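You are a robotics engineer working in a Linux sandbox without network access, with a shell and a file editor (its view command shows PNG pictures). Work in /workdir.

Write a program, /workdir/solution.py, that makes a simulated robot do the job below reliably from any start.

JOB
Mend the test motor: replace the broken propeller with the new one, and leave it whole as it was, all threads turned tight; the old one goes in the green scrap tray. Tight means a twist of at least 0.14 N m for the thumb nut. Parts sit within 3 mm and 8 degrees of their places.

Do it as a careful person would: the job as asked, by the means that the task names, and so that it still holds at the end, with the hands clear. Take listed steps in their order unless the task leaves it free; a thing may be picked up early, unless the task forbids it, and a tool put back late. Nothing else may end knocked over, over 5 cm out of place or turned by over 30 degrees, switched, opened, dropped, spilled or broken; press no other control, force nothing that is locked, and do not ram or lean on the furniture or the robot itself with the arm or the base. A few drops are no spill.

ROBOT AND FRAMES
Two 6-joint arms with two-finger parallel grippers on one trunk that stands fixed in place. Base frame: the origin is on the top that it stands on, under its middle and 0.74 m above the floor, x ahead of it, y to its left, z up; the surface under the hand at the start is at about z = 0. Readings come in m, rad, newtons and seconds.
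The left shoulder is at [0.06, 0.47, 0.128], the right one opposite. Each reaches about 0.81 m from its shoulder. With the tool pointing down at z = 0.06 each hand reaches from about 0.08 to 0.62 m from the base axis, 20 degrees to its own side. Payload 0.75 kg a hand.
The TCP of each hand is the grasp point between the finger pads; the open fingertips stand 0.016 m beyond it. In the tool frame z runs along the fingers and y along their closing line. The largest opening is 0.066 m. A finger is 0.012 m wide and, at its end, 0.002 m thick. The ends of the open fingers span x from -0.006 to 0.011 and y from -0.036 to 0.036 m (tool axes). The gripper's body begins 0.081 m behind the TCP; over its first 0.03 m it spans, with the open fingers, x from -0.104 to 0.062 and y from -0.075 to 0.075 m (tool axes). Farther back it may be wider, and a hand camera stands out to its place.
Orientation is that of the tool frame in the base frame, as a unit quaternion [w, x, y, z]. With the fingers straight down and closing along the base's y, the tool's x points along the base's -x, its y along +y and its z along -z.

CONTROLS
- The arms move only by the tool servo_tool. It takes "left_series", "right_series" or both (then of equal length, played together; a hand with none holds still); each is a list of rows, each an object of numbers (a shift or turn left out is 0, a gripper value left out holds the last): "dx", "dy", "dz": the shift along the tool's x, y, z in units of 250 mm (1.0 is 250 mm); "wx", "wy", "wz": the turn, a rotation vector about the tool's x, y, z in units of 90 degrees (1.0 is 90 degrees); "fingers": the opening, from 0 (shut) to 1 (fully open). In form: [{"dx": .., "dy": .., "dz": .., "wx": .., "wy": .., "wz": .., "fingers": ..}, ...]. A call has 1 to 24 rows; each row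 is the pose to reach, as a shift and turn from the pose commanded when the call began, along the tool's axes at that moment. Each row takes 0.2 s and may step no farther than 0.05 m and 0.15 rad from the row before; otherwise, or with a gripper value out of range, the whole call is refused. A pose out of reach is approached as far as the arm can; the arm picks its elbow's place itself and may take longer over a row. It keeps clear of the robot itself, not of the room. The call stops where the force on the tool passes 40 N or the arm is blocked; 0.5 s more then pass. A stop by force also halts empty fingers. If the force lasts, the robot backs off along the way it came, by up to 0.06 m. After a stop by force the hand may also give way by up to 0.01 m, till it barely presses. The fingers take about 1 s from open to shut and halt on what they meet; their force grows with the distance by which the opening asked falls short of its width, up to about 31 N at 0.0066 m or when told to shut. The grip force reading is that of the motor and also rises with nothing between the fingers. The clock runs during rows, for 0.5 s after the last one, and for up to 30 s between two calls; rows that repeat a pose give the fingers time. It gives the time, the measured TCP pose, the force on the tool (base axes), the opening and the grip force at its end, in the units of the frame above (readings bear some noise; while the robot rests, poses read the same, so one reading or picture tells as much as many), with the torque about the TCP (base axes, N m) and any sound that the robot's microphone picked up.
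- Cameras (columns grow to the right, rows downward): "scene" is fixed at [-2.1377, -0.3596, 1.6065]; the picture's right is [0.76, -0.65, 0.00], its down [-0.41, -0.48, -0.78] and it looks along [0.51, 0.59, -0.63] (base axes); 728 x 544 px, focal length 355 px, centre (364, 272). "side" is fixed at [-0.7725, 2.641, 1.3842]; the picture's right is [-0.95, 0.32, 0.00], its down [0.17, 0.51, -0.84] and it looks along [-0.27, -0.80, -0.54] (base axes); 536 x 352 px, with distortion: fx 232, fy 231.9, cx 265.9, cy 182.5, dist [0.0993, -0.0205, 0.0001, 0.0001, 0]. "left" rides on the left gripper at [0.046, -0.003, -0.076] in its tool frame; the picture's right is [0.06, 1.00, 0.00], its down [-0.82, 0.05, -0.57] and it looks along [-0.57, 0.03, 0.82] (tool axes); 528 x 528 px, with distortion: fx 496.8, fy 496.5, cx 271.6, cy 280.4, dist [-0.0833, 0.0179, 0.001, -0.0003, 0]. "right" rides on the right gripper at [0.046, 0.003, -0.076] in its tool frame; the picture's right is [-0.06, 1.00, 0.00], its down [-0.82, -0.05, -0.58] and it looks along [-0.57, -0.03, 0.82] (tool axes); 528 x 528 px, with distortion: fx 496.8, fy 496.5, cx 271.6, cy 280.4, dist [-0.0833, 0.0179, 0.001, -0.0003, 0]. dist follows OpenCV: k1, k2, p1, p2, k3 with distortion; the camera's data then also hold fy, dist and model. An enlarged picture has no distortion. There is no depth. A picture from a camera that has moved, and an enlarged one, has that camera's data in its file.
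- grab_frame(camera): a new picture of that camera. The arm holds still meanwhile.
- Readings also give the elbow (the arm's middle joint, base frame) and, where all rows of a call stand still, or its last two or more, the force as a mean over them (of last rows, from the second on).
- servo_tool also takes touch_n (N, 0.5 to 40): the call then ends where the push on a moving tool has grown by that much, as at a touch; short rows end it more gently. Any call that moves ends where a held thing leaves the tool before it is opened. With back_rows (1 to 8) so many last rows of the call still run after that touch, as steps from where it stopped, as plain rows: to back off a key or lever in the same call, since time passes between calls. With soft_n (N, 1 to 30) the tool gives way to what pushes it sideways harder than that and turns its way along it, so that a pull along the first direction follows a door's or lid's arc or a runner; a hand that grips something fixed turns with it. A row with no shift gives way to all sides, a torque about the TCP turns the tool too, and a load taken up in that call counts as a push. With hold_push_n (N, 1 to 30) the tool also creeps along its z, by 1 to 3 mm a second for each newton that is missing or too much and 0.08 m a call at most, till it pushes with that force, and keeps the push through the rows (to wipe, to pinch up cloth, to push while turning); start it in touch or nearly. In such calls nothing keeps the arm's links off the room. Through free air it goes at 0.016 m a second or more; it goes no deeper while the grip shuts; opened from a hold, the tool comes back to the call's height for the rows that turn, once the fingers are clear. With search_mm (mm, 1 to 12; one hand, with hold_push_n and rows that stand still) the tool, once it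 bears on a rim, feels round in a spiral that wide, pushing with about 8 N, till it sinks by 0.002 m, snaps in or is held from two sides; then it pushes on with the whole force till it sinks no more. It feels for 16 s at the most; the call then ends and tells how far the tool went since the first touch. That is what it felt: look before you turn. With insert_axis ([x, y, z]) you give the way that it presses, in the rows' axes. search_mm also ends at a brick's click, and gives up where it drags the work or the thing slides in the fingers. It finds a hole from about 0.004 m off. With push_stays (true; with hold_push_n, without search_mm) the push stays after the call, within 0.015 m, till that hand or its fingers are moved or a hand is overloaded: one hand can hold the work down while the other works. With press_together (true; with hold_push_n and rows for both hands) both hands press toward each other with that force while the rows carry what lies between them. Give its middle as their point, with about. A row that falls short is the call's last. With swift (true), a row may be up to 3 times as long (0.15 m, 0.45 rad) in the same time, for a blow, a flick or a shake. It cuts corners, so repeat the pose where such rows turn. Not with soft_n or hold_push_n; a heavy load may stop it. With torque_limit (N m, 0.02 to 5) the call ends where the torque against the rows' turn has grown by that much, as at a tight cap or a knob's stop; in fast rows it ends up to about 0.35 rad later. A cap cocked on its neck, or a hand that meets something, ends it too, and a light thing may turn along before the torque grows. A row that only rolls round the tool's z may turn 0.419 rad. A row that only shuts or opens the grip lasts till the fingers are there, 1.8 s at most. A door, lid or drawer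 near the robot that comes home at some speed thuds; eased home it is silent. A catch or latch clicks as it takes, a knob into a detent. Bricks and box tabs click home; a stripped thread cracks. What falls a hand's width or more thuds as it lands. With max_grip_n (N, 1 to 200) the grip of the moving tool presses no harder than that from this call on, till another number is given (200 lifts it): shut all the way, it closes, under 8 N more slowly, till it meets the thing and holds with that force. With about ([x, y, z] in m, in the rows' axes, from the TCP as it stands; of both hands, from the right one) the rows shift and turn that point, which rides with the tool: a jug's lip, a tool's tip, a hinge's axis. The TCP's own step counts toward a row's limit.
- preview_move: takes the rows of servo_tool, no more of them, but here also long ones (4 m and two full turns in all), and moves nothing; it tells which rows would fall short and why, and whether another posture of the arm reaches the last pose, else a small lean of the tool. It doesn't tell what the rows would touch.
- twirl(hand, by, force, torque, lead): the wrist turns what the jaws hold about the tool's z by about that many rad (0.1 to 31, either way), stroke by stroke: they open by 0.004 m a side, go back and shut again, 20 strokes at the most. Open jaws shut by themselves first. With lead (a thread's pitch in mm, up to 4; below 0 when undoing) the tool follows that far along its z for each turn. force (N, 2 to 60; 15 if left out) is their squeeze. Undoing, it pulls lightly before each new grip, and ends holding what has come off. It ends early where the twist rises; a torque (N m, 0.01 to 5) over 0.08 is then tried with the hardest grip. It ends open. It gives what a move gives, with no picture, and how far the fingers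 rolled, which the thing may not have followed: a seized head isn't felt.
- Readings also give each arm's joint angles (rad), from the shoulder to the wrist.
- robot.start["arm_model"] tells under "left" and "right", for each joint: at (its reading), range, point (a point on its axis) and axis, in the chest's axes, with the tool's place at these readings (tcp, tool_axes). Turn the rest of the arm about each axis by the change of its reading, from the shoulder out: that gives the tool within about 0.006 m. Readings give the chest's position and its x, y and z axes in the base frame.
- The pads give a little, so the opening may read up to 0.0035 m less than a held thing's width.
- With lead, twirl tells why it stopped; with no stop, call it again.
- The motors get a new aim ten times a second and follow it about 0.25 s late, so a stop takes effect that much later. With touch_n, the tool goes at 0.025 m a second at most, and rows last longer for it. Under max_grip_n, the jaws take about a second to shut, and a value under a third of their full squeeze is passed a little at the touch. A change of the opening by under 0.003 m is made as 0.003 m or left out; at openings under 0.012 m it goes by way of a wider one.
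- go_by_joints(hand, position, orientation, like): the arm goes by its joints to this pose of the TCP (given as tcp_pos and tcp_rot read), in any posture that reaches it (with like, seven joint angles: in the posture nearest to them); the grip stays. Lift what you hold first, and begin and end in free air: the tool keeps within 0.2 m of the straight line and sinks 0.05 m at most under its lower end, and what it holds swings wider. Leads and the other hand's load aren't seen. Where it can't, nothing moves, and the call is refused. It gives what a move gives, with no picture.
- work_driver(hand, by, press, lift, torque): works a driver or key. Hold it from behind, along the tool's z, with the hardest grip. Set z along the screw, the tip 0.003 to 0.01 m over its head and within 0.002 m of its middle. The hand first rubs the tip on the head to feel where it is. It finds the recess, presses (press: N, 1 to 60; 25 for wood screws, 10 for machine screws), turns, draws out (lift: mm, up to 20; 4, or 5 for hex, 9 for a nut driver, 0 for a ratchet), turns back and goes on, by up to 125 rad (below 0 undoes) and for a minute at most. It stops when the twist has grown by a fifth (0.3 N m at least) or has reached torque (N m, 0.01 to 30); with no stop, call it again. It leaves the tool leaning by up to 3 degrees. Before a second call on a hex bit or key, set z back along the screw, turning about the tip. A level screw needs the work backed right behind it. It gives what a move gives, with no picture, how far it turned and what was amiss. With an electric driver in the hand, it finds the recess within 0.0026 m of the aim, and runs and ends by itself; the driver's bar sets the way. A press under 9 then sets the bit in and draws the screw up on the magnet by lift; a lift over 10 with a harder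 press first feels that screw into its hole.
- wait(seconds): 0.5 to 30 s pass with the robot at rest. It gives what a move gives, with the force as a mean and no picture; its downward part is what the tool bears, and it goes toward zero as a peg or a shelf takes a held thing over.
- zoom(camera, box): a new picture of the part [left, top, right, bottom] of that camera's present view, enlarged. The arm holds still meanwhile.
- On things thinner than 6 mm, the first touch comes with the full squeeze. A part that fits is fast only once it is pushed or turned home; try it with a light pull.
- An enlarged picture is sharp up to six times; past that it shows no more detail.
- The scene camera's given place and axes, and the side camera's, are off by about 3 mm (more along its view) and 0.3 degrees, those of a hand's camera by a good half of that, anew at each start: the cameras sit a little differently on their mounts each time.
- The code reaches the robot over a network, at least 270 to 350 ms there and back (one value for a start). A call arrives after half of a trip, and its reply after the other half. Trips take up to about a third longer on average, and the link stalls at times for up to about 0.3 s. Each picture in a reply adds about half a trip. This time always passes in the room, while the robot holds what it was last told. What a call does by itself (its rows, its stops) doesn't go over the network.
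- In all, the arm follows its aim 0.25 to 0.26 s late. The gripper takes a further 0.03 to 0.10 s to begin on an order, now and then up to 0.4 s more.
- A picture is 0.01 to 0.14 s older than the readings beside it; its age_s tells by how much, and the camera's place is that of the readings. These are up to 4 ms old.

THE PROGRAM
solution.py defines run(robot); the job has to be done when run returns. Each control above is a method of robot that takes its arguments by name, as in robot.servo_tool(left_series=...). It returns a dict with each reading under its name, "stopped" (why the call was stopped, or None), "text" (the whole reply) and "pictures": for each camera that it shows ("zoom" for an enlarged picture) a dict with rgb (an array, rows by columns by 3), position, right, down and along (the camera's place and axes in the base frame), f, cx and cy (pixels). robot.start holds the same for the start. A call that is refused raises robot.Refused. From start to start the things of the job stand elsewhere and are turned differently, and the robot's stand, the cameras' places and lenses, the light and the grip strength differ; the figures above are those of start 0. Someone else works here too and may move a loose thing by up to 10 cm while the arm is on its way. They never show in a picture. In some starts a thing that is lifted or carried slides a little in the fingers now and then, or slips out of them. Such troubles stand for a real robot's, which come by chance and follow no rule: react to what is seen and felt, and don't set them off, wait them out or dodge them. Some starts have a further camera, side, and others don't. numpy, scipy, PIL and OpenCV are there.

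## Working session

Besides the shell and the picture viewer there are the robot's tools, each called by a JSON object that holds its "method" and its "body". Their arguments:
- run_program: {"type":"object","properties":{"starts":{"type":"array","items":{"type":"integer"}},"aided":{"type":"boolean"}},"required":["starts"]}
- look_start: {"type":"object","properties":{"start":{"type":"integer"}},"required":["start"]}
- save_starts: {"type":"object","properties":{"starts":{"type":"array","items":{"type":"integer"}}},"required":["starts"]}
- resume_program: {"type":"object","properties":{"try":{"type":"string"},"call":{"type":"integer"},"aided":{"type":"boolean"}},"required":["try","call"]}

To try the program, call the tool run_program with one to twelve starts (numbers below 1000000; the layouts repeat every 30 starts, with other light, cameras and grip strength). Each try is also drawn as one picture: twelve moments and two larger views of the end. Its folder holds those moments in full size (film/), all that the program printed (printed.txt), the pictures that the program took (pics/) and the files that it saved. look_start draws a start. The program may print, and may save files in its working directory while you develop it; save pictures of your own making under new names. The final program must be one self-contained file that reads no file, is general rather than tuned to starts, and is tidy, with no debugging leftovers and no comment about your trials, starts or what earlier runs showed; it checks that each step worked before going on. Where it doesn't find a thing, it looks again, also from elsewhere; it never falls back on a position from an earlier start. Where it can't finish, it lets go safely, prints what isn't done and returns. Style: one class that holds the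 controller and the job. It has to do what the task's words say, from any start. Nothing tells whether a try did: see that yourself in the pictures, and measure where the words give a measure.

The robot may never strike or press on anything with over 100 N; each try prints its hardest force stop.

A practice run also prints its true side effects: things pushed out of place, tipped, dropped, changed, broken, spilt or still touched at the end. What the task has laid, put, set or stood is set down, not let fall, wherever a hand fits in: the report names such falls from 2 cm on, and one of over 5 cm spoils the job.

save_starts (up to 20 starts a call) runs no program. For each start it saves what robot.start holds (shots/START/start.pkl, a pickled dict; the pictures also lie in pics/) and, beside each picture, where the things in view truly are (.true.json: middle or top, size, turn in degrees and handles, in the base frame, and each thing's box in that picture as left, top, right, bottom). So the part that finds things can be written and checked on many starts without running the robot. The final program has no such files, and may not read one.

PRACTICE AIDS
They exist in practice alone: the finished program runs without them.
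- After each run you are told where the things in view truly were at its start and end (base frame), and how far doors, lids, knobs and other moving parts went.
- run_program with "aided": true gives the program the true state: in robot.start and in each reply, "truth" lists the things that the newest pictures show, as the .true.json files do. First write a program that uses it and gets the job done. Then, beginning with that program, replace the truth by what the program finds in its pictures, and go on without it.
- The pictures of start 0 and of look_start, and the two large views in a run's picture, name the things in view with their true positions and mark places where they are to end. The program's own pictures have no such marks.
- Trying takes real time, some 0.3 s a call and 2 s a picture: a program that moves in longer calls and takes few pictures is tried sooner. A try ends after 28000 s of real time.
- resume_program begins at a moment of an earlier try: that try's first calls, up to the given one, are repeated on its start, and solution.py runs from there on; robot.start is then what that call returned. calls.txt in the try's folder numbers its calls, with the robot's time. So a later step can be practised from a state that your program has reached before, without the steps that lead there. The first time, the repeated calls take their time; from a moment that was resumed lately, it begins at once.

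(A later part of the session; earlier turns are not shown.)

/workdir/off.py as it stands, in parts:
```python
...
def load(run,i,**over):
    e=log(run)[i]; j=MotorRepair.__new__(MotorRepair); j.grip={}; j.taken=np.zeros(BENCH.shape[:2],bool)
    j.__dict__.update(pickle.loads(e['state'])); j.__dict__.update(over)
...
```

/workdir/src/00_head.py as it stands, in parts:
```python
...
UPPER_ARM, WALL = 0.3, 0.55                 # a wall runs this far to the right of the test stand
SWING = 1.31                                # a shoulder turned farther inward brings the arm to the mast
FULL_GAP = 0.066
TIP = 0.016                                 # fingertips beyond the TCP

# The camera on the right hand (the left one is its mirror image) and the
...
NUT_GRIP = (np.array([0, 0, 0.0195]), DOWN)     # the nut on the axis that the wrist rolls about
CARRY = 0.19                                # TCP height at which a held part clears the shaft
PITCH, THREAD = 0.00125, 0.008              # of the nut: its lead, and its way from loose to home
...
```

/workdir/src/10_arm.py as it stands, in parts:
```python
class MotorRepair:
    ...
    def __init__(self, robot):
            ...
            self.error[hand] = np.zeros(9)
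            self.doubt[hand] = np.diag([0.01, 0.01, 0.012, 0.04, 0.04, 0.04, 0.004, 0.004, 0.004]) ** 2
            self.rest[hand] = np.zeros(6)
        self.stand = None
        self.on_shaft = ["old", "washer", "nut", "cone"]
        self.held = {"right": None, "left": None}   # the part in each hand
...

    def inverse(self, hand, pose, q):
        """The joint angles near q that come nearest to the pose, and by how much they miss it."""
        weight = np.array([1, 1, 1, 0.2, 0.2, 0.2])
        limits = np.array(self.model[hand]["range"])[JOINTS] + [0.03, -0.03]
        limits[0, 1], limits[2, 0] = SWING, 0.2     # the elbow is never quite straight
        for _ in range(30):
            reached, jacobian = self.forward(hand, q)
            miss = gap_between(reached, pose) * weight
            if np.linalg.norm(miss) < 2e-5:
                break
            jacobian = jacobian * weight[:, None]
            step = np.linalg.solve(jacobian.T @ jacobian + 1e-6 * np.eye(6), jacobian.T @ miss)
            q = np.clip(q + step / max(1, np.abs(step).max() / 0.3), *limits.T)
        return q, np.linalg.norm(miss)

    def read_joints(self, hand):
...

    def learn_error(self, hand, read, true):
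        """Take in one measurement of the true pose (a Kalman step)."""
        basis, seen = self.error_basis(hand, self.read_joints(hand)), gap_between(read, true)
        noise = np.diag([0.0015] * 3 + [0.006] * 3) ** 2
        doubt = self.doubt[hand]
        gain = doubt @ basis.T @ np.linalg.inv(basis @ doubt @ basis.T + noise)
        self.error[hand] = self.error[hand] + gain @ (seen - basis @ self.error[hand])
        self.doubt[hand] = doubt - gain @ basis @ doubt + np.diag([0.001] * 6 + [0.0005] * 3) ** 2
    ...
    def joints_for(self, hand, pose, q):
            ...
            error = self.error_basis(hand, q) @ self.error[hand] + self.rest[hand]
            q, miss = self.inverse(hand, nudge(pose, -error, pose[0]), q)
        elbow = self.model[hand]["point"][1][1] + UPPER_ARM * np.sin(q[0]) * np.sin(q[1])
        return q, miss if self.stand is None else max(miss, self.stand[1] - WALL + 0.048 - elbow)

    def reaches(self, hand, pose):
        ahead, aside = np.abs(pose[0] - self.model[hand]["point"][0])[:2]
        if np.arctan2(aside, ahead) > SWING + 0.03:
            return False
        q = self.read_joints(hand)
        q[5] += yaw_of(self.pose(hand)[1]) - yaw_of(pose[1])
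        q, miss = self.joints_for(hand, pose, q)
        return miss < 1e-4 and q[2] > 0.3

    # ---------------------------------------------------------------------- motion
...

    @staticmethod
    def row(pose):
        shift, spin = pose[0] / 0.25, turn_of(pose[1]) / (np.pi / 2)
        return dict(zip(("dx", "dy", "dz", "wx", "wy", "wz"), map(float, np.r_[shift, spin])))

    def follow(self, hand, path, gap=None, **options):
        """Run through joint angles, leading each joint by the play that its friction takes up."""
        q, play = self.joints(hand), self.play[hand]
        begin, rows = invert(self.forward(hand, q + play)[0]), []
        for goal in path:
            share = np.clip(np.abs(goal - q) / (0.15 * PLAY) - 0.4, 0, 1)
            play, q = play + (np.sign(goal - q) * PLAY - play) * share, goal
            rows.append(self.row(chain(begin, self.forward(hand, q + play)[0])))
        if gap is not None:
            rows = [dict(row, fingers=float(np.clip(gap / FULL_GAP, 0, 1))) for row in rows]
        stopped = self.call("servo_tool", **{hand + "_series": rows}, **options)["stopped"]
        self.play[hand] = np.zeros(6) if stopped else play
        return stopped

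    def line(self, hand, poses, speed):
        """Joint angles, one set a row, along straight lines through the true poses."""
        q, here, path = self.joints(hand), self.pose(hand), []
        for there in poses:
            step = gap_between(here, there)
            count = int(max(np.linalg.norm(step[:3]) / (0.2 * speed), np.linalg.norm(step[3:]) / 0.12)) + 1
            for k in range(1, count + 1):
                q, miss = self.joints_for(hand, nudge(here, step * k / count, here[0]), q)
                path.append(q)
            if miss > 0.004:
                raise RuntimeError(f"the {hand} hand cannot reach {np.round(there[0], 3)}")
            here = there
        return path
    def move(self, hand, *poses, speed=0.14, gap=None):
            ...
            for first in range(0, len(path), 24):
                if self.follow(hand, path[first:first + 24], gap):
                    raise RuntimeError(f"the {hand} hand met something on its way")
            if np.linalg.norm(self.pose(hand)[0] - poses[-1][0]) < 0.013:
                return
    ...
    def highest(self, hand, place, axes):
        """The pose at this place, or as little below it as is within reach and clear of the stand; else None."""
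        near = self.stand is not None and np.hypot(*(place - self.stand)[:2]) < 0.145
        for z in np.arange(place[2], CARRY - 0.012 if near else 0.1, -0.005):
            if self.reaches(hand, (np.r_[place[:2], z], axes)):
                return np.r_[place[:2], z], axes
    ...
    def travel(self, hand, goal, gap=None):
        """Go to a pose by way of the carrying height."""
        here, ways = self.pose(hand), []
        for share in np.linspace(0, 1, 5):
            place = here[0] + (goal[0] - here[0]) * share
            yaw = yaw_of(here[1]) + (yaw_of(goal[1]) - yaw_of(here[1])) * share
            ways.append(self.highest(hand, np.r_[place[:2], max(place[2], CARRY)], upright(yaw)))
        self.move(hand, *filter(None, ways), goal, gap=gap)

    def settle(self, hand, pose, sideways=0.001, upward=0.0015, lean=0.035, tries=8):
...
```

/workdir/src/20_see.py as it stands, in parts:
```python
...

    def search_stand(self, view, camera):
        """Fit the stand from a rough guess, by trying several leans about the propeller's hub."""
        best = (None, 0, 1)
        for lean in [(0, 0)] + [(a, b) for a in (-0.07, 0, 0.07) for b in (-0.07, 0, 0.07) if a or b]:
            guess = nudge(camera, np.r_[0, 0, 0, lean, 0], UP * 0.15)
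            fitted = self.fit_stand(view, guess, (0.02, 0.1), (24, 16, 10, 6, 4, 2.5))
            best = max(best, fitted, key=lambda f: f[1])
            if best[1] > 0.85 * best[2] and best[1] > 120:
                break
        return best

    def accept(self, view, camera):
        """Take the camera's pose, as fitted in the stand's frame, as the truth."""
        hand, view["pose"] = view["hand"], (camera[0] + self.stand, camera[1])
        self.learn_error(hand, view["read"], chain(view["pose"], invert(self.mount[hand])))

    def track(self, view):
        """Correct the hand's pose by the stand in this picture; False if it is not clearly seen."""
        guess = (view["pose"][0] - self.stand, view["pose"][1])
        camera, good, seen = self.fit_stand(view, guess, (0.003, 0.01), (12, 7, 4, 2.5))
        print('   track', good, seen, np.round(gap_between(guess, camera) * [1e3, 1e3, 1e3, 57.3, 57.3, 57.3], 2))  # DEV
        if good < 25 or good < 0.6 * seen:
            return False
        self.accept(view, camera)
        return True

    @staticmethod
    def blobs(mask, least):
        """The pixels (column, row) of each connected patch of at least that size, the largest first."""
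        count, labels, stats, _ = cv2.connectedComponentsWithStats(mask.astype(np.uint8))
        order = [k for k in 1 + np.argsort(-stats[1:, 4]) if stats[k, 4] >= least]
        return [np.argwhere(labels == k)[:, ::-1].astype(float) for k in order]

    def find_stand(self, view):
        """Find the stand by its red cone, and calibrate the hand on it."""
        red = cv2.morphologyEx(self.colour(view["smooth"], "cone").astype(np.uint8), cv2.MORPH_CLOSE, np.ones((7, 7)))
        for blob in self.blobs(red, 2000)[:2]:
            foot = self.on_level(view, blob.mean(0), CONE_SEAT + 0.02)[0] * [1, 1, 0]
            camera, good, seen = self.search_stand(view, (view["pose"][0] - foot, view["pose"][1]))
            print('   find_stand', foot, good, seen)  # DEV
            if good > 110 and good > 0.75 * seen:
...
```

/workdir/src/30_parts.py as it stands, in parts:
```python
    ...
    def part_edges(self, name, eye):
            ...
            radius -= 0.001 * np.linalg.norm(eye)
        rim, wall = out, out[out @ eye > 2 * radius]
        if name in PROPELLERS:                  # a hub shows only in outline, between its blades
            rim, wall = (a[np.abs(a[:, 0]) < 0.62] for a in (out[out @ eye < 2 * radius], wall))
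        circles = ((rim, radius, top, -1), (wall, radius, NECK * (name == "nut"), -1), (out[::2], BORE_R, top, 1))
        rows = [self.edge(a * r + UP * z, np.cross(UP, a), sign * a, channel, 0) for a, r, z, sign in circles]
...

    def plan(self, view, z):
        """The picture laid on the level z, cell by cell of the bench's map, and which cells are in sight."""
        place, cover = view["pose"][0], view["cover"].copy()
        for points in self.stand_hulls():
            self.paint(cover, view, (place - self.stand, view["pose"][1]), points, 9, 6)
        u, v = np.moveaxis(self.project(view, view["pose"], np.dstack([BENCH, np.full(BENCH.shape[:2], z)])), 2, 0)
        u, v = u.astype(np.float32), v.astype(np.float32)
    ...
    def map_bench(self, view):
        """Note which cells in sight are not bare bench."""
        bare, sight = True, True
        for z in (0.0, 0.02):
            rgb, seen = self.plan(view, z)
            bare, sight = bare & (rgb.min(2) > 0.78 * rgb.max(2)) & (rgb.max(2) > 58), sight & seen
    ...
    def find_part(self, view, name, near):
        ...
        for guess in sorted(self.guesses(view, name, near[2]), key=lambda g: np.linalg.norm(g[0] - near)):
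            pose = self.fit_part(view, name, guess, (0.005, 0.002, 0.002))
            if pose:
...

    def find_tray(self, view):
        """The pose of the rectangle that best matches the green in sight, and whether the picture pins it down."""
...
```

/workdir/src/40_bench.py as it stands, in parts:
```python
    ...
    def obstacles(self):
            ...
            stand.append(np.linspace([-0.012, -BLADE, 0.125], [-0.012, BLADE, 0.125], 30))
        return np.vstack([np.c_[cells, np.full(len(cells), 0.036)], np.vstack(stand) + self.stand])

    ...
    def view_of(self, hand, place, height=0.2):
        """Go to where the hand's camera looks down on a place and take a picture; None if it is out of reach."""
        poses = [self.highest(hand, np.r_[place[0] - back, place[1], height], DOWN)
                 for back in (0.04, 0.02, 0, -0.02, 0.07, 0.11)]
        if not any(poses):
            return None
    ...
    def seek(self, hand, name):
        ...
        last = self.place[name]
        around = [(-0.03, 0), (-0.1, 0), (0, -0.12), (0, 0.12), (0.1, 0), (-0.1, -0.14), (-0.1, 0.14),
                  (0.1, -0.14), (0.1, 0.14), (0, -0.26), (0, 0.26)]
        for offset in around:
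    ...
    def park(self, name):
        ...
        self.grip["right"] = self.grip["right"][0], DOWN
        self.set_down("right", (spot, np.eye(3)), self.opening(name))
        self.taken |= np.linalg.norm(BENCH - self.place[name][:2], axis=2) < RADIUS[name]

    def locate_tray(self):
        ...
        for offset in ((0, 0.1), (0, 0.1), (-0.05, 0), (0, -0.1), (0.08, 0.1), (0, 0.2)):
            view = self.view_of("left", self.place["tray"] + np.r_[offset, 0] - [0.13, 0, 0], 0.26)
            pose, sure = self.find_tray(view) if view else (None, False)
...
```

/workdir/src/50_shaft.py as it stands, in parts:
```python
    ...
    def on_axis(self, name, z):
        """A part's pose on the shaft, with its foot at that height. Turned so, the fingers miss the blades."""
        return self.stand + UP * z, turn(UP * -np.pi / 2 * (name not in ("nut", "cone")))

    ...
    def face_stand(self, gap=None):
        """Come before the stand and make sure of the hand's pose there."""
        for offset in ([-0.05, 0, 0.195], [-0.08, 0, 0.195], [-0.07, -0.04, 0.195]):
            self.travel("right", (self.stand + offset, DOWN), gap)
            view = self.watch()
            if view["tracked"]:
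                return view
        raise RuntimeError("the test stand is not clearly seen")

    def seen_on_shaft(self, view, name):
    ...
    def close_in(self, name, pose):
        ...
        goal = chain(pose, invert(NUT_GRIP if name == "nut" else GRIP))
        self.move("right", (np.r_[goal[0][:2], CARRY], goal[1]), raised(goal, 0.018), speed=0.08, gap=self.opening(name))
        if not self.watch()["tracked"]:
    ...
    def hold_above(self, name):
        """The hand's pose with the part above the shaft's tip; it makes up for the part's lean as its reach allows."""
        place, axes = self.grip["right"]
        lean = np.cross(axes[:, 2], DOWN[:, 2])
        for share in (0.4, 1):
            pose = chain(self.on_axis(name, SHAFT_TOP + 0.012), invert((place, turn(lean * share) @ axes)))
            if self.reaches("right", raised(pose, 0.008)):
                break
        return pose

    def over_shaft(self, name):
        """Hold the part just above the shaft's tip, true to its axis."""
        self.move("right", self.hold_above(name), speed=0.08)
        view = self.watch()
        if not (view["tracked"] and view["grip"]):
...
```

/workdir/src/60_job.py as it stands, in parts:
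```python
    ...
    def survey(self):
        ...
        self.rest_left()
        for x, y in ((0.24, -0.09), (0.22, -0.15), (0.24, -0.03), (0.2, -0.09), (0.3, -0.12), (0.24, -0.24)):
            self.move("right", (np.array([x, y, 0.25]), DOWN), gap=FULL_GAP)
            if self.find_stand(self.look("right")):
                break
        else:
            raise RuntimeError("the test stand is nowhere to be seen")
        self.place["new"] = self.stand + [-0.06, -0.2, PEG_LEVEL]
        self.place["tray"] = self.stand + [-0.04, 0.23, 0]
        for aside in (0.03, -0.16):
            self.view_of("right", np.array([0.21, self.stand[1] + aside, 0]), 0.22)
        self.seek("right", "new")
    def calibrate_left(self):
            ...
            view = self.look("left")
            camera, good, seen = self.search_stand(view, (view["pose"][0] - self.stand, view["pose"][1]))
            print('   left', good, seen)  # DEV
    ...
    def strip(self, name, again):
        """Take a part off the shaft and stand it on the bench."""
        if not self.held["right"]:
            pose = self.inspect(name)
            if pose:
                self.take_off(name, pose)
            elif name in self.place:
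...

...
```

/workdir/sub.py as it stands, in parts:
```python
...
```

```bash
cd /workdir; cp -r src src_bak2; cat sub.py; cat > /tmp/ed.py <<'E'
import sys; sys.path.insert(0,'/workdir')
from sub import sub
sub('00_head.py','''SWING = 1.31                                # a shoulder turned farther inward brings the arm to the mast
''','''SWING = 1.31                                # a shoulder turned farther inward brings the arm to the mast
ELBOW = 0.33                                # a straighter elbow makes the hand's height unsteady
WRIST = 0.2                                 # from the wrist to the TCP
''')
sub('00_head.py','''CARRY = 0.19                                # TCP height at which a held part clears the shaft''',
'''CARRY, CLEAR = 0.22, 0.184                  # TCP heights for carrying: as wished, and the least over the shaft''')
sub('00_head.py','''        self.stand = None
''','''        self.stand, self.heading = None, np.eye(3)  # the pose of the test stand
        self.wall = -np.inf
''')
sub('10_arm.py','''    def inverse(self, hand, pose, q):
        """The joint angles near q that come nearest to the pose, and by how much they miss it."""
        weight = np.array([1, 1, 1, 0.2, 0.2, 0.2])
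        limits = np.array(self.model[hand]["range"])[JOINTS] + [0.03, -0.03]
        limits[0, 1], limits[2, 0] = SWING, 0.2     # the elbow is never quite straight
        for _ in range(30):
            reached, jacobian = self.forward(hand, q)
            miss = gap_between(reached, pose) * weight
            if np.linalg.norm(miss) < 2e-5:
                break
            jacobian = jacobian * weight[:, None]
            step = np.linalg.solve(jacobian.T @ jacobian + 1e-6 * np.eye(6), jacobian.T @ miss)
            q = np.clip(q + step / max(1, np.abs(step).max() / 0.3), *limits.T)
        return q, np.linalg.norm(miss)
''','''    def inverse(self, hand, pose, q, swing=np.pi / 2, elbow=0.1):
        """The joint angles near q for a pose, and by how much they miss it. Where reach is short, the hand leans."""
        weight = np.array([1, 1, 1, 0.06, 0.06, 0.06])
        low, high = (np.array(self.model[hand]["range"])[JOINTS] + [0.03, -0.03]).T
        high[0], low[2] = swing, elbow
        for _ in range(30):
            reached, jacobian = self.forward(hand, q)
            miss, jacobian = gap_between(reached, pose) * weight, jacobian * weight[:, None]
            step = np.linalg.solve(jacobian.T @ jacobian + 1e-6 * np.eye(6), jacobian.T @ miss)
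            jacobian *= ~((q <= low) & (step < 0) | (q >= high) & (step > 0))
            step = np.linalg.solve(jacobian.T @ jacobian + 1e-6 * np.eye(6), jacobian.T @ miss)
            q, before = np.clip(q + step / max(1, np.abs(step).max() / 0.3), low, high), q
            if np.abs(q - before).max() < 5e-5:
                break
        return q, np.linalg.norm(miss)
''')
sub('10_arm.py','''    def learn_error(self, hand, read, true):
        """Take in one measurement of the true pose (a Kalman step)."""
        basis, seen = self.error_basis(hand, self.read_joints(hand)), gap_between(read, true)
        noise = np.diag([0.0015] * 3 + [0.006] * 3) ** 2
        doubt = self.doubt[hand]
        gain = doubt @ basis.T @ np.linalg.inv(basis @ doubt @ basis.T + noise)
''','''    def pose_doubt(self, hand):
        """The covariance of the gap between the believed pose and one that is measured."""
        basis = self.error_basis(hand, self.read_joints(hand))
        return basis @ self.doubt[hand] @ basis.T + np.diag([0.0015] * 3 + [0.006] * 3) ** 2

    def learn_error(self, hand, read, true):
        """Take in one measurement of the true pose (a Kalman step)."""
        basis, seen = self.error_basis(hand, self.read_joints(hand)), gap_between(read, true)
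        doubt = self.doubt[hand]
        gain = doubt @ basis.T @ np.linalg.inv(self.pose_doubt(hand))
''')
sub('10_arm.py','''            q, miss = self.inverse(hand, nudge(pose, -error, pose[0]), q)
        elbow = self.model[hand]["point"][1][1] + UPPER_ARM * np.sin(q[0]) * np.sin(q[1])
        return q, miss if self.stand is None else max(miss, self.stand[1] - WALL + 0.048 - elbow)

    def reaches(self, hand, pose):
        ahead, aside = np.abs(pose[0] - self.model[hand]["point"][0])[:2]
        if np.arctan2(aside, ahead) > SWING + 0.03:
            return False
        q = self.read_joints(hand)
        q[5] += yaw_of(self.pose(hand)[1]) - yaw_of(pose[1])
        q, miss = self.joints_for(hand, pose, q)
        return miss < 1e-4 and q[2] > 0.3
''','''            q, miss = self.inverse(hand, nudge(pose, -error, pose[0]), q, SWING, ELBOW)
        elbow = self.model[hand]["point"][1][1] + UPPER_ARM * np.sin(q[0]) * np.sin(q[1])
        return q, max(miss, self.wall + 0.048 - elbow)

    def reaches(self, hand, pose, slack=1e-4):
        ahead, aside = (pose[0] - WRIST * pose[1][:, 2] - self.model[hand]["point"][0])[:2]
        if np.arctan2(abs(aside), ahead) > SWING + 0.03:
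            return False
        q = self.read_joints(hand)
        q[5] += yaw_of(self.pose(hand)[1]) - yaw_of(pose[1])
        return self.joints_for(hand, pose, q)[1] < slack
''')
sub('10_arm.py','''        q, here, path = self.joints(hand), self.pose(hand), []
        for there in poses:''','''        q, here, path = self.joints(hand), self.pose(hand), []
        slack = self.joints_for(hand, here, q)[1] + 0.01
        for there in poses:''')
sub('10_arm.py','''                path.append(q)
            if miss > 0.004:
                raise RuntimeError(f"the {hand} hand cannot reach {np.round(there[0], 3)}")
''','''                if miss > (slack if k < count else slack - 0.006):
                    raise RuntimeError(f"the {hand} hand cannot reach {np.round(there[0], 3)}")
                path.append(q)
''')
sub('10_arm.py','''                if self.follow(hand, path[first:first + 24], gap):
                    raise RuntimeError(f"the {hand} hand met something on its way")
''','''                stopped = self.follow(hand, path[first:first + 24], gap)
                if stopped:
                    raise RuntimeError(f"the {hand} hand was stopped on its way ({stopped})")
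''')
sub('10_arm.py','''        for z in np.arange(place[2], CARRY - 0.012 if near else 0.1, -0.005):
            if self.reaches(hand, (np.r_[place[:2], z], axes)):''','''        for z in np.arange(place[2], CLEAR if near else 0.1, -0.005):
            if self.reaches(hand, (np.r_[place[:2], z], axes), 0.0015):''')
sub('10_arm.py','''        """Go to a pose by way of the carrying height."""
        here, ways = self.pose(hand), []
        for share in np.linspace(0, 1, 5):
            place = here[0] + (goal[0] - here[0]) * share
            yaw = yaw_of(here[1]) + (yaw_of(goal[1]) - yaw_of(here[1])) * share
            ways.append(self.highest(hand, np.r_[place[:2], max(place[2], CARRY)], upright(yaw)))
        self.move(hand, *filter(None, ways), goal, gap=gap)
''','''        """Go to a pose by way of the carrying height, swerving outward where the shoulder is too near."""
        here, ways = self.pose(hand), []
        yaw, swing = yaw_of(here[1]), yaw_of(goal[1]) - yaw_of(here[1])
        for share in np.linspace(0, 1, int(np.hypot(*(goal[0] - here[0])[:2]) / 0.06) + 3):
            x, y, z = here[0] + (goal[0] - here[0]) * share
            poses = (self.highest(hand, np.array([x + out, y, max(z, CARRY)]), upright(yaw + swing * share))
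                     for out in (0, 0.03, 0.06, 0.1))
            way = next(filter(None, poses), None)
            if way and (share > 0 or way[0][2] > here[0][2] + 0.004):
                ways.append(way)
        self.move(hand, *ways, goal, gap=gap)
''')
E
python /tmp/ed.py
```

```text
def sub(path,a,b):
    path='/workdir/src/'+path; s=open(path).read(); assert s.count(a)==1,(path,a,s.count(a)); open(path,'w').write(s.replace(a,b))Traceback (most recent call last):
  File "/tmp/ed.py", line 10, in <module>
    sub('00_head.py','''        self.stand = None
    ~~~^^^^^^^^^^^^^^^^^^^^^^^^^^^^^^^^^^^^^^^^^^
    ''','''        self.stand, self.heading = None, np.eye(3)  # the pose of the test stand
    ^^^^^^^^^^^^^^^^^^^^^^^^^^^^^^^^^^^^^^^^^^^^^^^^^^^^^^^^^^^^^^^^^^^^^^^^^^^^^^^^^^^^^^^
            self.wall = -np.inf
            ^^^^^^^^^^^^^^^^^^^
    ''')
    ^^^^
  File "/workdir/sub.py", line 2, in sub
    path='/workdir/src/'+path; s=open(path).read(); assert s.count(a)==1,(path,a,s.count(a)); open(path,'w').write(s.replace(a,b))
                                                           ^^^^^^^^^^^^^
AssertionError: ('/workdir/src/00_head.py', '        self.stand = None\n', 0)
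```

```bash
cd /workdir; python - <<'E'
s=open('/tmp/ed.py').read()
i=s.index("sub('00_head.py','''        self.stand = None")
s="import sys; sys.path.insert(0,'/workdir')\nfrom sub import sub\n"+s[i:].replace("sub('00_head.py','''        self.stand = None","sub('10_arm.py','''        self.stand = None")
exec(s)
E
cat > /tmp/ed.py <<'E'
import sys; sys.path.insert(0,'/workdir')
from sub import sub
s=open('/workdir/src/20_see.py').read()
i=s.index('    def search_stand(')
new='''    def search_stand(self, view, camera):
        """Fit the stand from a rough guess, by trying several leans about its base."""
        best = (None, 0, 1)
        for lean in [(0, 0)] + [(a, b) for a in (-0.07, 0, 0.07) for b in (-0.07, 0, 0.07) if a or b]:
            guess = nudge(camera, np.r_[0, 0, 0, lean, 0], UP * 0.02)
            fitted = self.fit_stand(view, guess, (0.02, 0.1), (24, 16, 10, 6, 4, 2.5))
            best = max(best, fitted, key=lambda f: f[1])
            if best[1] > 0.85 * best[2] and best[1] > 100:
                break
        return best

    def seen_from_stand(self, view):
        """The camera's believed pose in the stand's frame."""
        return chain(invert((self.stand, self.heading)), view["pose"])

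    def accept(self, view, camera):
        """Take in the camera's pose as fitted in the stand's frame.

        It corrects the hand's pose; a miss that is too large for the hand is the stand's.
        """
        hand = view["hand"]
        back, bound = invert(self.mount[hand]), 3.5 * np.sqrt(np.diag(self.pose_doubt(hand)))
        believed, (place, axes) = chain(view["pose"], back), chain(camera, back)
        spin = turn_of(believed[1] @ axes.T @ self.heading.T)[2]
        if abs(spin) > bound[5]:
            self.heading = turn(UP * spin) @ self.heading
            print('   STAND TURNED', np.degrees(spin), np.degrees(bound[5]))  # DEV
        foot = (believed[0] - self.heading @ place) * [1, 1, 0]
        if self.stand is None or (np.abs(foot - self.stand) > bound[:3]).any():
            print('   STAND AT', foot * 1000, bound[:2] * 1000)  # DEV
            self.stand = foot
        view["pose"] = chain((self.stand, self.heading), camera)
        self.learn_error(hand, view["read"], chain(view["pose"], back))

    def track(self, view):
        """Correct the hand's pose by the stand in this picture; False if it is not clearly seen."""
        guess = self.seen_from_stand(view)
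        camera, good, seen = self.fit_stand(view, guess, (0.003, 0.01), (12, 7, 4, 2.5))
        print('   track', good, seen, np.round(gap_between(guess, camera) * [1e3, 1e3, 1e3, 57.3, 57.3, 57.3], 2))  # DEV
        if good < 25 or good < 0.6 * seen:
            return False
        self.accept(view, camera)
        return True

    def find_stand(self, view):
        """Find the stand anywhere in the picture, by its dark base."""
        rgb, seen = self.plan(view, BASE[3], view["cover"])
        pose, score = self.find_box((rgb.max(2) < 95) & seen, seen, 2 * np.array(BASE[:2]))
        if score < 500:
            return False
        camera, good, seen = self.search_stand(view, chain(invert(pose), view["pose"]))
        print('   find_stand', pose[0], np.degrees(turn_of(pose[1])[2]), score, good, seen)  # DEV
        if good < 80 or good < 0.75 * seen:
            return False
        self.accept(view, camera)
        return True
'''
open('/workdir/src/20_see.py','w').write(s[:i]+new)
sub('30_parts.py','''    @staticmethod
    def hulls(name):''','''    @staticmethod
    def blobs(mask, least):
        """The pixels (column, row) of each connected patch of at least that size, the largest first."""
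        count, labels, stats, _ = cv2.connectedComponentsWithStats(mask.astype(np.uint8))
        order = [k for k in 1 + np.argsort(-stats[1:, 4]) if stats[k, 4] >= least]
        return [np.argwhere(labels == k)[:, ::-1].astype(float) for k in order]

    @staticmethod
    def hulls(name):''')
sub('30_parts.py','''        rim, wall = out, out[out @ eye > 2 * radius]
        if name in PROPELLERS:                  # a hub shows only in outline, between its blades
            rim, wall = (a[np.abs(a[:, 0]) < 0.62] for a in (out[out @ eye < 2 * radius], wall))
''','''        rim, wall = out[out @ eye < 2 * radius], out[out @ eye > 2 * radius]
        if name in PROPELLERS:                  # a hub shows only between its blades
            rim, wall = (a[np.abs(a[:, 0]) < 0.62] for a in (rim, wall))
''')
sub('30_parts.py','''    def plan(self, view, z):
        """The picture laid on the level z, cell by cell of the bench's map, and which cells are in sight."""
        place, cover = view["pose"][0], view["cover"].copy()
        for points in self.stand_hulls():
            self.paint(cover, view, (place - self.stand, view["pose"][1]), points, 9, 6)
''','''    def plan(self, view, z, cover=None):
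        """The picture laid on the level z, cell by cell of the bench's map, and which cells are in sight."""
        place = view["pose"][0]
        if cover is None:
            cover = view["cover"].copy()
            for points in self.stand_hulls():
                self.paint(cover, view, self.seen_from_stand(view), points, 9, 6)
''')
s=open('/workdir/src/30_parts.py').read()
i=s.index('    def find_tray(')
new='''    @staticmethod
    def find_box(cells, seen, size):
        """The pose of the rectangle of that size which best matches these cells of the map, and its score."""
        votes, best = (2.0 * cells - seen).astype(np.float32), (None, -np.inf)
        box = tuple(int(n) for n in size[::-1] / CELL)
        for angle in np.arange(-45, 46) if cells.sum() > 600 else ():
            spin = cv2.getRotationMatrix2D(tuple(np.argwhere(cells).mean(0)[::-1]), -float(angle), 1)
            sums = cv2.boxFilter(cv2.warpAffine(votes, spin, votes.shape[::-1]), -1, box, normalize=False,
                                 borderType=cv2.BORDER_CONSTANT)
            cell = cv2.invertAffineTransform(spin) @ np.r_[np.argwhere(sums > sums.max() - 10).mean(0)[::-1], 1]
            pose = np.r_[BENCH[0, 0] + cell[::-1] * CELL, 0], turn(UP * np.radians(angle))
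            best = max(best, (pose, sums.max()), key=lambda b: b[1])
        return best

    def find_tray(self, view):
        """The tray's pose as the green in sight gives it, and whether the picture pins it down."""
        rgb, seen = self.plan(view, TRAY[2])
        green = self.colour(rgb, "tray")
        pose, score = self.find_box(green, seen, TRAY[:2])
        if not pose:
            return None, False
        x, y = np.moveaxis(np.abs((BENCH - pose[0][:2]) @ pose[1][:2, :2]) - TRAY[:2] / 2, 2, 0)
        end = seen & ~green & (x > 0) & (x < 0.015) & (y < 0)
        print('   tray', np.round(pose[0], 4), np.degrees(turn_of(pose[1]))[2], score, green.sum(), end.sum())  # DEV
        return pose, score > max(2000, 0.8 * green.sum()) and end.sum() > 250
'''
open('/workdir/src/30_parts.py','w').write(s[:i]+new)
E
python /tmp/ed.py; sed -i 's/j.grip={}; j.taken/j.grip={}; j.heading=np.eye(3); j.wall=-np.inf; j.taken/' off.py
cat > tmp_a.py <<'E'
from off import *
import off,time,io,contextlib
for run,idx in [('031_start%d'%s,(0,1,4)) for s in (2,4,5,9,10,11,12,13)]+[('031_start6',(0,8,9,10)),('031_start7',(0,7)),('030_start16',(0,1,4)),('030_start3',(0,1,4)),('029_start1',(0,1,4))]:
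    for i in idx:
        j,v,e=load(run,i)
        with contextlib.redirect_stdout(io.StringIO()) as f:
            if i==0: j.calibrate_mount(v)
            t=time.time(); ok=j.find_stand(v)
        print(run,i,ok,round(time.time()-t,1),' '.join(f.getvalue().replace('mount right','').split())[-125:])
    off._C.clear()
E
python tmp_a.py
```

```text
031_start2 0 True 0.8 71 [ 46.61 2.22 -73.28] find_stand [ 0.38 -0.04 0. ] 0.0 5224.0 183 201 STAND AT [387.21 -37.9 0. ] [34.4 33.07]
031_start2 1 True 0.9 find_stand [ 0.38 -0.04 0. ] 0.0 5587.0 190 210
031_start2 4 False 0.7 
031_start4 0 True 0.9 72 [ 48.18 3.39 -75.63] find_stand [ 0.39 -0.05 0. ] 0.0 5361.0 188 202 STAND AT [391.85 -40.03 -0. ] [34.37 33.06]
031_start4 1 True 0.9 find_stand [ 0.39 -0.04 0. ] 0.0 5725.0 188 210
031_start4 4 True 0.9 find_stand [ 0.38 -0.04 0. ] -2.0 5516.4746 171 174
031_start5 0 True 0.9 66 [ 46.81 3.89 -75.08] find_stand [ 0.41 -0.05 0. ] 2.0 5480.132 200 208 STAND AT [396.06 -38.23 -0. ] [34.38 33.06]
031_start5 1 True 0.8 find_stand [ 0.39 -0.04 0. ] 0.0 5605.0 198 217
031_start5 4 True 0.8 find_stand [ 0.39 -0.04 0. ] -3.0000000000000004 5698.416 170 174
031_start9 0 True 0.9 62 [ 48.72 2.49 -77.96] find_stand [ 0.36 -0.04 0. ] 0.0 4628.0 186 197 STAND AT [387.37 -43.03 0. ] [34.33 33.05]
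031_start9 1 True 0.9 find_stand [ 0.39 -0.04 0. ] 0.0 5679.0 176 205
031_start9 4 True 1.0 find_stand [ 0.38 -0.04 0. ] -2.0 5639.6816 171 173
031_start10 0 True 0.8 70 [ 45.89 1.75 -73.6 ] find_stand [ 0.39 -0.04 0. ] 4.0 5258.129 187 201 STAND AT [392.82 -40.56 0. ] [34.39 33.08]
031_start10 1 True 1.0 find_stand [ 0.39 -0.04 0. ] 0.0 5601.0 190 211
031_start10 4 True 1.0 find_stand [ 0.38 -0.04 0. ] -2.0 5588.6035 166 169
031_start11 0 True 0.9 63 [ 47.75 2.93 -75.37] find_stand [ 0.32 -0.09 0. ] 0.0 5327.0 173 180 STAND AT [337.91 -93.92 -0. ] [34.38 33.07]
031_start11 1 True 0.9 find_stand [ 0.34 -0.09 0. ] 0.0 5557.0 208 224
031_start11 4 False 1.7 find_stand [ 0.29 -0.18 0. ] -4.0 1331.2754 31 106
031_start12 0 True 0.9 .58 2.12 -75.06] find_stand [ 0.37 -0.03 0. ] 3.0000000000000004 4643.8926 181 197 STAND AT [387.5 -40.87 -0. ] [34.36 33.07]
031_start12 1 True 0.8 find_stand [ 0.38 -0.04 0. ] 0.0 5669.0 180 211
031_start12 4 True 0.8 find_stand [ 0.38 -0.04 0. ] -0.9999999999999998 5436.7266 164 174
031_start13 0 True 0.9 71 [ 46.39 3.07 -76.27] find_stand [ 0.38 -0.04 0. ] 2.0 5339.131 194 202 STAND AT [390.37 -40.2 -0. ] [34.4 33.06]
031_start13 1 True 0.8 find_stand [ 0.39 -0.04 0. ] 0.0 5669.0 196 211
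031_start13 4 True 0.9 find_stand [ 0.38 -0.04 0. ] -3.0000000000000004 5616.1094 164 166
031_start6 0 True 0.9 .94 2.55 -75.2 ] find_stand [ 0.38 -0.07 0. ] -6.000000000000002 5651.664 214 224 STAND AT [393.18 -46.62 -0. ] [34.37 33.07]
031_start6 8 True 1.7 37 -0.04 0. ] 27.0 5565.3193 87 92 STAND TURNED 22.381788728142887 1.39696607970603 STAND AT [367.54 -32.98 -0. ] [6.63 6.51]
031_start6 9 True 0.9 6 -0.04 0. ] 23.0 5226.84 105 109 STAND TURNED 22.415836822395764 1.397175620193532 STAND AT [367.13 -33.26 -0. ] [6.65 6.57]
031_start6 10 True 1.7  -0.04 0. ] 27.0 4887.8066 99 105 STAND TURNED 22.35521491389531 1.3990149462613424 STAND AT [367.08 -33.56 -0. ] [6.67 6.63]
031_start7 0 True 0.9 66 [ 46.7 2.17 -74.01] find_stand [ 0.38 -0.06 0. ] 0.0 5737.0 204 216 STAND AT [394.31 -48.84 -0. ] [34.36 33.06]
031_start7 7 False 1.7 find_stand [ 0.34 -0.04 0. ] 29.999999999999993 657.7246 17 17
030_start16 0 True 0.9 70 [ 45.38 1.16 -75.05] find_stand [ 0.39 -0.15 0. ] 2.0 5131.21 198 205 STAND AT [ 394.72 -144.63 -0. ] [34.35 33.07]
030_start16 1 True 0.9 find_stand [ 0.39 -0.15 0. ] 0.0 5731.0 173 203
030_start16 4 True 0.6 find_stand [ 0.39 -0.15 0. ] 0.0 5219.0 170 172
030_start3 0 True 0.9 71 [ 47.05 1.71 -74.31] find_stand [ 0.33 -0.1 0. ] 0.0 5463.0 175 179 STAND AT [339.61 -93.92 -0. ] [34.34 33.05]
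030_start3 1 True 0.9 find_stand [ 0.32 -0.09 0. ] 0.0 5753.0 204 223
030_start3 4 False 1.8 find_stand [ 0.32 -0.11 0. ] 6.000000000000002 506.37598 19 22
029_start1 0 True 0.9 61 [ 44.04 2.15 -71.5 ] find_stand [ 0.33 -0.14 0. ] 0.0 5718.0 155 159 STAND AT [ 339.77 -143.86 -0. ] [34.34 33.06]
029_start1 1 True 0.9 find_stand [ 0.33 -0.14 0. ] 0.0 5529.0 216 225
029_start1 4 True 0.9 find_stand [ 0.32 -0.14 0. ] -3.0000000000000004 5640.8535 172 176
```

```bash
cd /workdir; cat > /tmp/ed.py <<'E'
import sys; sys.path.insert(0,'/workdir')
from sub import sub
sub('10_arm.py','0.012, 0.04, 0.04, 0.04,','0.012, 0.05, 0.05, 0.05,')
sub('30_parts.py','''pose = self.fit_part(view, name, guess, (0.005, 0.002, 0.002))''','''pose = self.fit_part(view, name, guess, (0.005, 0.002, 0.002), share=0.55)''')
sub('40_bench.py','''np.vstack(stand) + self.stand])''','''np.vstack(stand) @ self.heading.T + self.stand])''')
sub('40_bench.py','''        poses = [self.highest(hand, np.r_[place[0] - back, place[1], height], DOWN)
                 for back in (0.04, 0.02, 0, -0.02, 0.07, 0.11)]
''','''        poses = [self.highest(hand, np.r_[place[0] - back, place[1], height], turn([0, lean, 0]) @ DOWN)
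                 for back, lean in ((0.07, 0), (0.03, 0.2), (-0.01, 0.4), (-0.04, 0.55), (0.11, 0), (0.15, 0))]
''')
sub('40_bench.py','''        around = [(-0.03, 0), (-0.1, 0), (0, -0.12), (0, 0.12), (0.1, 0), (-0.1, -0.14), (-0.1, 0.14),
                  (0.1, -0.14), (0.1, 0.14), (0, -0.26), (0, 0.26)]''','''        around = [(0, 0), (-0.07, 0), (0.03, -0.12), (0.03, 0.12), (0.12, 0), (-0.07, -0.14), (-0.07, 0.14),
                  (0.12, -0.14), (0.12, 0.14), (0, -0.26), (0, 0.26)]''')
sub('40_bench.py','''        self.set_down("right", (spot, np.eye(3)), self.opening(name))
        self.taken |= np.linalg.norm(BENCH - self.place[name][:2], axis=2) < RADIUS[name]
''','''        self.taken |= np.linalg.norm(BENCH - spot[:2], axis=2) < RADIUS[name]
        self.set_down("right", (spot, np.eye(3)), self.opening(name))
''')
sub('40_bench.py','- [0.13, 0, 0], 0.26)','- [0.1, 0, 0], 0.26)')
sub('50_shaft.py','''        return self.stand + UP * z, turn(UP * -np.pi / 2 * (name not in ("nut", "cone")))''',
'''        return self.stand + UP * z, turn(UP * -np.pi / 2 * (name not in ("nut", "cone"))) @ self.heading''')
sub('50_shaft.py','''        for offset in ([-0.05, 0, 0.195], [-0.08, 0, 0.195], [-0.07, -0.04, 0.195]):
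            self.travel("right", (self.stand + offset, DOWN), gap)
            view = self.watch()
            if view["tracked"]:
                return view
        raise RuntimeError("the test stand is not clearly seen")
''','''        for offset in ([-0.05, 0, 0.2], [-0.08, 0, 0.2], [-0.07, -0.04, 0.2]):
            self.travel("right", (self.stand + offset, DOWN), gap)
            view = self.watch()
            if view["tracked"]:
                return view
            self.locate_stand(self.stand)
        raise RuntimeError("the test stand is not clearly seen")

    def locate_stand(self, near):
        """Look for the stand from several sides of a place. A held part hides what is straight ahead."""
        for aside in (-0.05, -0.11, 0.03, -0.2, 0.1):
            view = self.view_of("right", near + [-0.08, aside, 0], 0.24)
            if view and self.find_stand(view):
                return
        raise RuntimeError("the test stand is nowhere to be seen")
''')
sub('50_shaft.py','''        self.move("right", (np.r_[goal[0][:2], CARRY], goal[1]), raised(goal, 0.018), speed=0.08, gap=self.opening(name))''',
'''        self.move("right", (np.r_[goal[0][:2], CLEAR + 0.006], goal[1]), raised(goal, 0.018),
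                  speed=0.08, gap=self.opening(name))''')
sub('50_shaft.py','''        """The hand's pose with the part above the shaft's tip; it makes up for the part's lean as its reach allows."""
        place, axes = self.grip["right"]
        lean = np.cross(axes[:, 2], DOWN[:, 2])
        for share in (0.4, 1):
            pose = chain(self.on_axis(name, SHAFT_TOP + 0.012), invert((place, turn(lean * share) @ axes)))
            if self.reaches("right", raised(pose, 0.008)):
                break
        return pose
''','''        """The hand's pose with the part above the shaft's tip; it makes up for most of the part's lean."""
        place, axes = self.grip["right"]
        lean = np.cross(axes[:, 2], DOWN[:, 2])
        return chain(self.on_axis(name, SHAFT_TOP + 0.012), invert((place, turn(0.4 * lean) @ axes)))
''')
sub('50_shaft.py','''        self.move("right", self.hold_above(name), speed=0.08)
''','''        goal = self.hold_above(name)
        self.move("right", (goal[0] + [-0.015, 0, 0.018], goal[1]), goal, speed=0.08)
''')
sub('60_job.py','''        for x, y in ((0.24, -0.09), (0.22, -0.15), (0.24, -0.03), (0.2, -0.09), (0.3, -0.12), (0.24, -0.24)):
            self.move("right", (np.array([x, y, 0.25]), DOWN), gap=FULL_GAP)
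            if self.find_stand(self.look("right")):
                break
        else:
            raise RuntimeError("the test stand is nowhere to be seen")
''','''        self.locate_stand(AHEAD)
        self.wall = self.stand[1] - WALL
''')
sub('60_job.py','''np.array([0.21, self.stand[1] + aside, 0]), 0.22)''','''np.array([0.24, self.stand[1] + aside, 0]), 0.22)''')
sub('60_job.py','''self.search_stand(view, (view["pose"][0] - self.stand, view["pose"][1]))''','''self.search_stand(view, self.seen_from_stand(view))''')
sub('60_job.py','''        if not self.held["right"]:
            pose = self.inspect(name)
            if pose:
                self.take_off(name, pose)''','''        if self.held["right"]:
            self.face_stand()
        else:
            pose = self.inspect(name)
            if pose:
                self.take_off(name, pose)''')
sub('00_head.py','''FULL_GAP = 0.066
''','''AHEAD = np.array([0.39, -0.04, 0])          # where the search for the test stand begins
FULL_GAP = 0.066
''')
sub('30_parts.py','''        """Note which cells in sight are not bare bench."""
''','''        """Note which cells in sight are not bare bench."""
        if self.stand is None:
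            return
''')
E
python /tmp/ed.py; grep -n "UP \* 0.02)" src/20_see.py
```

```text
228:            guess = nudge(camera, np.r_[0, 0, 0, lean, 0], UP * 0.02)
```

```bash
cd /workdir; cat > /tmp/ed.py <<'E'
import sys; sys.path.insert(0,'/workdir')
from sub import sub
sub('10_arm.py','near = self.stand is not None and np.hypot','near = self.stand is None or np.hypot')
sub('60_job.py','''            if not pose:
                continue
            self.travel("left", pose, FULL_GAP)
            view = self.look("left")
            camera, good, seen = self.search_stand(view, self.seen_from_stand(view))
            print('   left', good, seen)  # DEV
            if good > 70 and good > 0.75 * seen:
                return self.accept(view, camera)
''','''            if pose:
                self.travel("left", pose, FULL_GAP)
                if self.find_stand(self.look("left")):
                    return
''')
E
python /tmp/ed.py; cat > tmp_a.py <<'E'
from off import *
import off,time,io,contextlib
for run in ['031_start%d'%s for s in (2,4,5,9,10,11,12,13)]+['030_start0','030_start3']:
    i=[k for k,e in enumerate(log(run)) if e['hand']=='left'][0]
    j,v,e=load(run,i)
    with contextlib.redirect_stdout(io.StringIO()) as f:
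        j.calibrate_mount(v)
        t=time.time(); ok=j.find_stand(v)
    print(run,i,ok,round(time.time()-t,1),' '.join(f.getvalue().replace('mount left','').split())[-125:])
    # held and bench fits with the outline model
    bad=[]
    for k,e in enumerate(log(run)):
        st=pickle.loads(e['state']); name=st['held'][e['hand']]
        if name in ('nut','washer'):
            j,v,e=load(run,k)
            with contextlib.redirect_stdout(io.StringIO()) as f: ok=j.fit_grip(v)
            bad.append(name[0]+f.getvalue().split('\n')[-2].split(name)[1].replace(' ','/')+'!'*(not ok))
    print('    ',*bad)
    off._C.clear()
E
python tmp_a.py
```

```text
031_start2 30 True 0.7 69 [ 46.56 -1.96 -78.3 ] find_stand [ 0.4 -0.05 0. ] -3.0000000000000004 5245.8535 114 128
     n/69/72 w/72/72 w/65/72 w/66/72 w/66/72 n/69/72 n/70/72 n/70/72
031_start4 29 True 0.7 70 [ 46.85 -2.48 -74.67] find_stand [ 0.37 -0.04 0. ] 0.0 5393.0 108 126
     n/72/72 w/69/72 w/71/72 w/70/72
031_start5 29 True 0.7 68 [ 44.31 -2.82 -71.28] find_stand [ 0.41 -0.02 0. ] 7.000000000000001 5387.166 107 125
     n/70/72 w/66/72 w/69/72 w/69/72 n/71/72 n/72/72
031_start9 29 True 1.2 71 [ 47.32 -2.76 -73.04] find_stand [ 0.39 -0.04 0. ] 2.0 5515.588 102 125
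     n/71/72 w/72/72 w/63/72 w/63/72 n/68/72 n/70/72
031_start10 29 True 1.5 72 [ 46.34 -2.57 -76.53] find_stand [ 0.4 -0.05 0. ] -0.9999999999999998 5452.8516 105 126
     n/71/72 w/72/72 w/68/72 w/66/72 n/69/72 n/71/72
031_start11 33 False 1.4 72 [ 46.88 -1.59 -74.59] find_stand [ 0.35 -0.09 0. ] -0.9999999999999998 5598.5703 90 126
     n/70/72 w/72/72
031_start12 29 True 0.7 68 [ 44.93 -1.84 -75.54] find_stand [ 0.41 -0.03 0. ] -4.999999999999999 5288.6934 112 131
     n/72/72 w/67/72
031_start13 29 True 0.8 70 [ 48.06 -3.94 -76.47] find_stand [ 0.4 -0.03 0. ] -2.0 5339.2617 115 135
     n/72/72 w/70/72 w/67/72 w/67/72 n/69/72 n/72/72
030_start0 29 True 1.5 71 [ 46.94 -2.23 -73.41] find_stand [ 0.4 -0.05 0. ] 4.0 5442.7207 100 124
     n/70/72 w/69/72 w/68/72 w/68/72 n/68/72 n/72/72
030_start3 31 True 1.4 71 [ 47.99 -3.26 -76.71] find_stand [ 0.33 -0.09 0. ] -2.0 5678.131 102 126
     n/67/72 w/67/72 w/71/72 w/71/72 n/64/72 n/67/72
```

```bash
cd /workdir; cat > tmp_a.py <<'E'
from off import *
ims=[]
for run,i in (('031_start11',33),('030_start0',29)):
    j,v,e=load(run,i); j.calibrate_mount(v); j.find_stand(v); ims.append(draw(v,2,290))
tile(ims,2)
E
python tmp_a.py
```

```text
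   mount left 72 [ 46.88  -1.59 -74.59]
   find_stand [ 0.35 -0.09  0.  ] -0.9999999999999998 5598.5703 90 126
   mount left 71 [ 46.94  -2.23 -73.41]
   find_stand [ 0.4  -0.05  0.  ] 4.0 5442.7207 100 124
```

View /workdir/v/a.png

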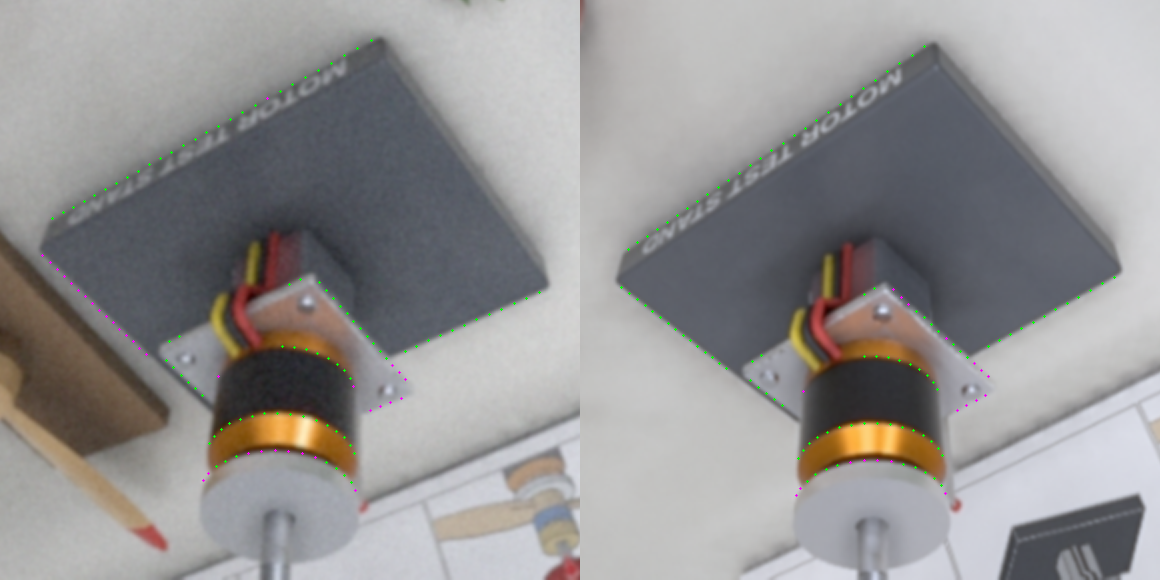

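```bash
cd /workdir; sed -i 's/if good < 80 or good < 0.75 \* seen:/if good < 70 or good < 0.65 * seen:/' src/20_see.py; ./mk.sh full.py; python -c "import solution"
```

```text
(no output)
```

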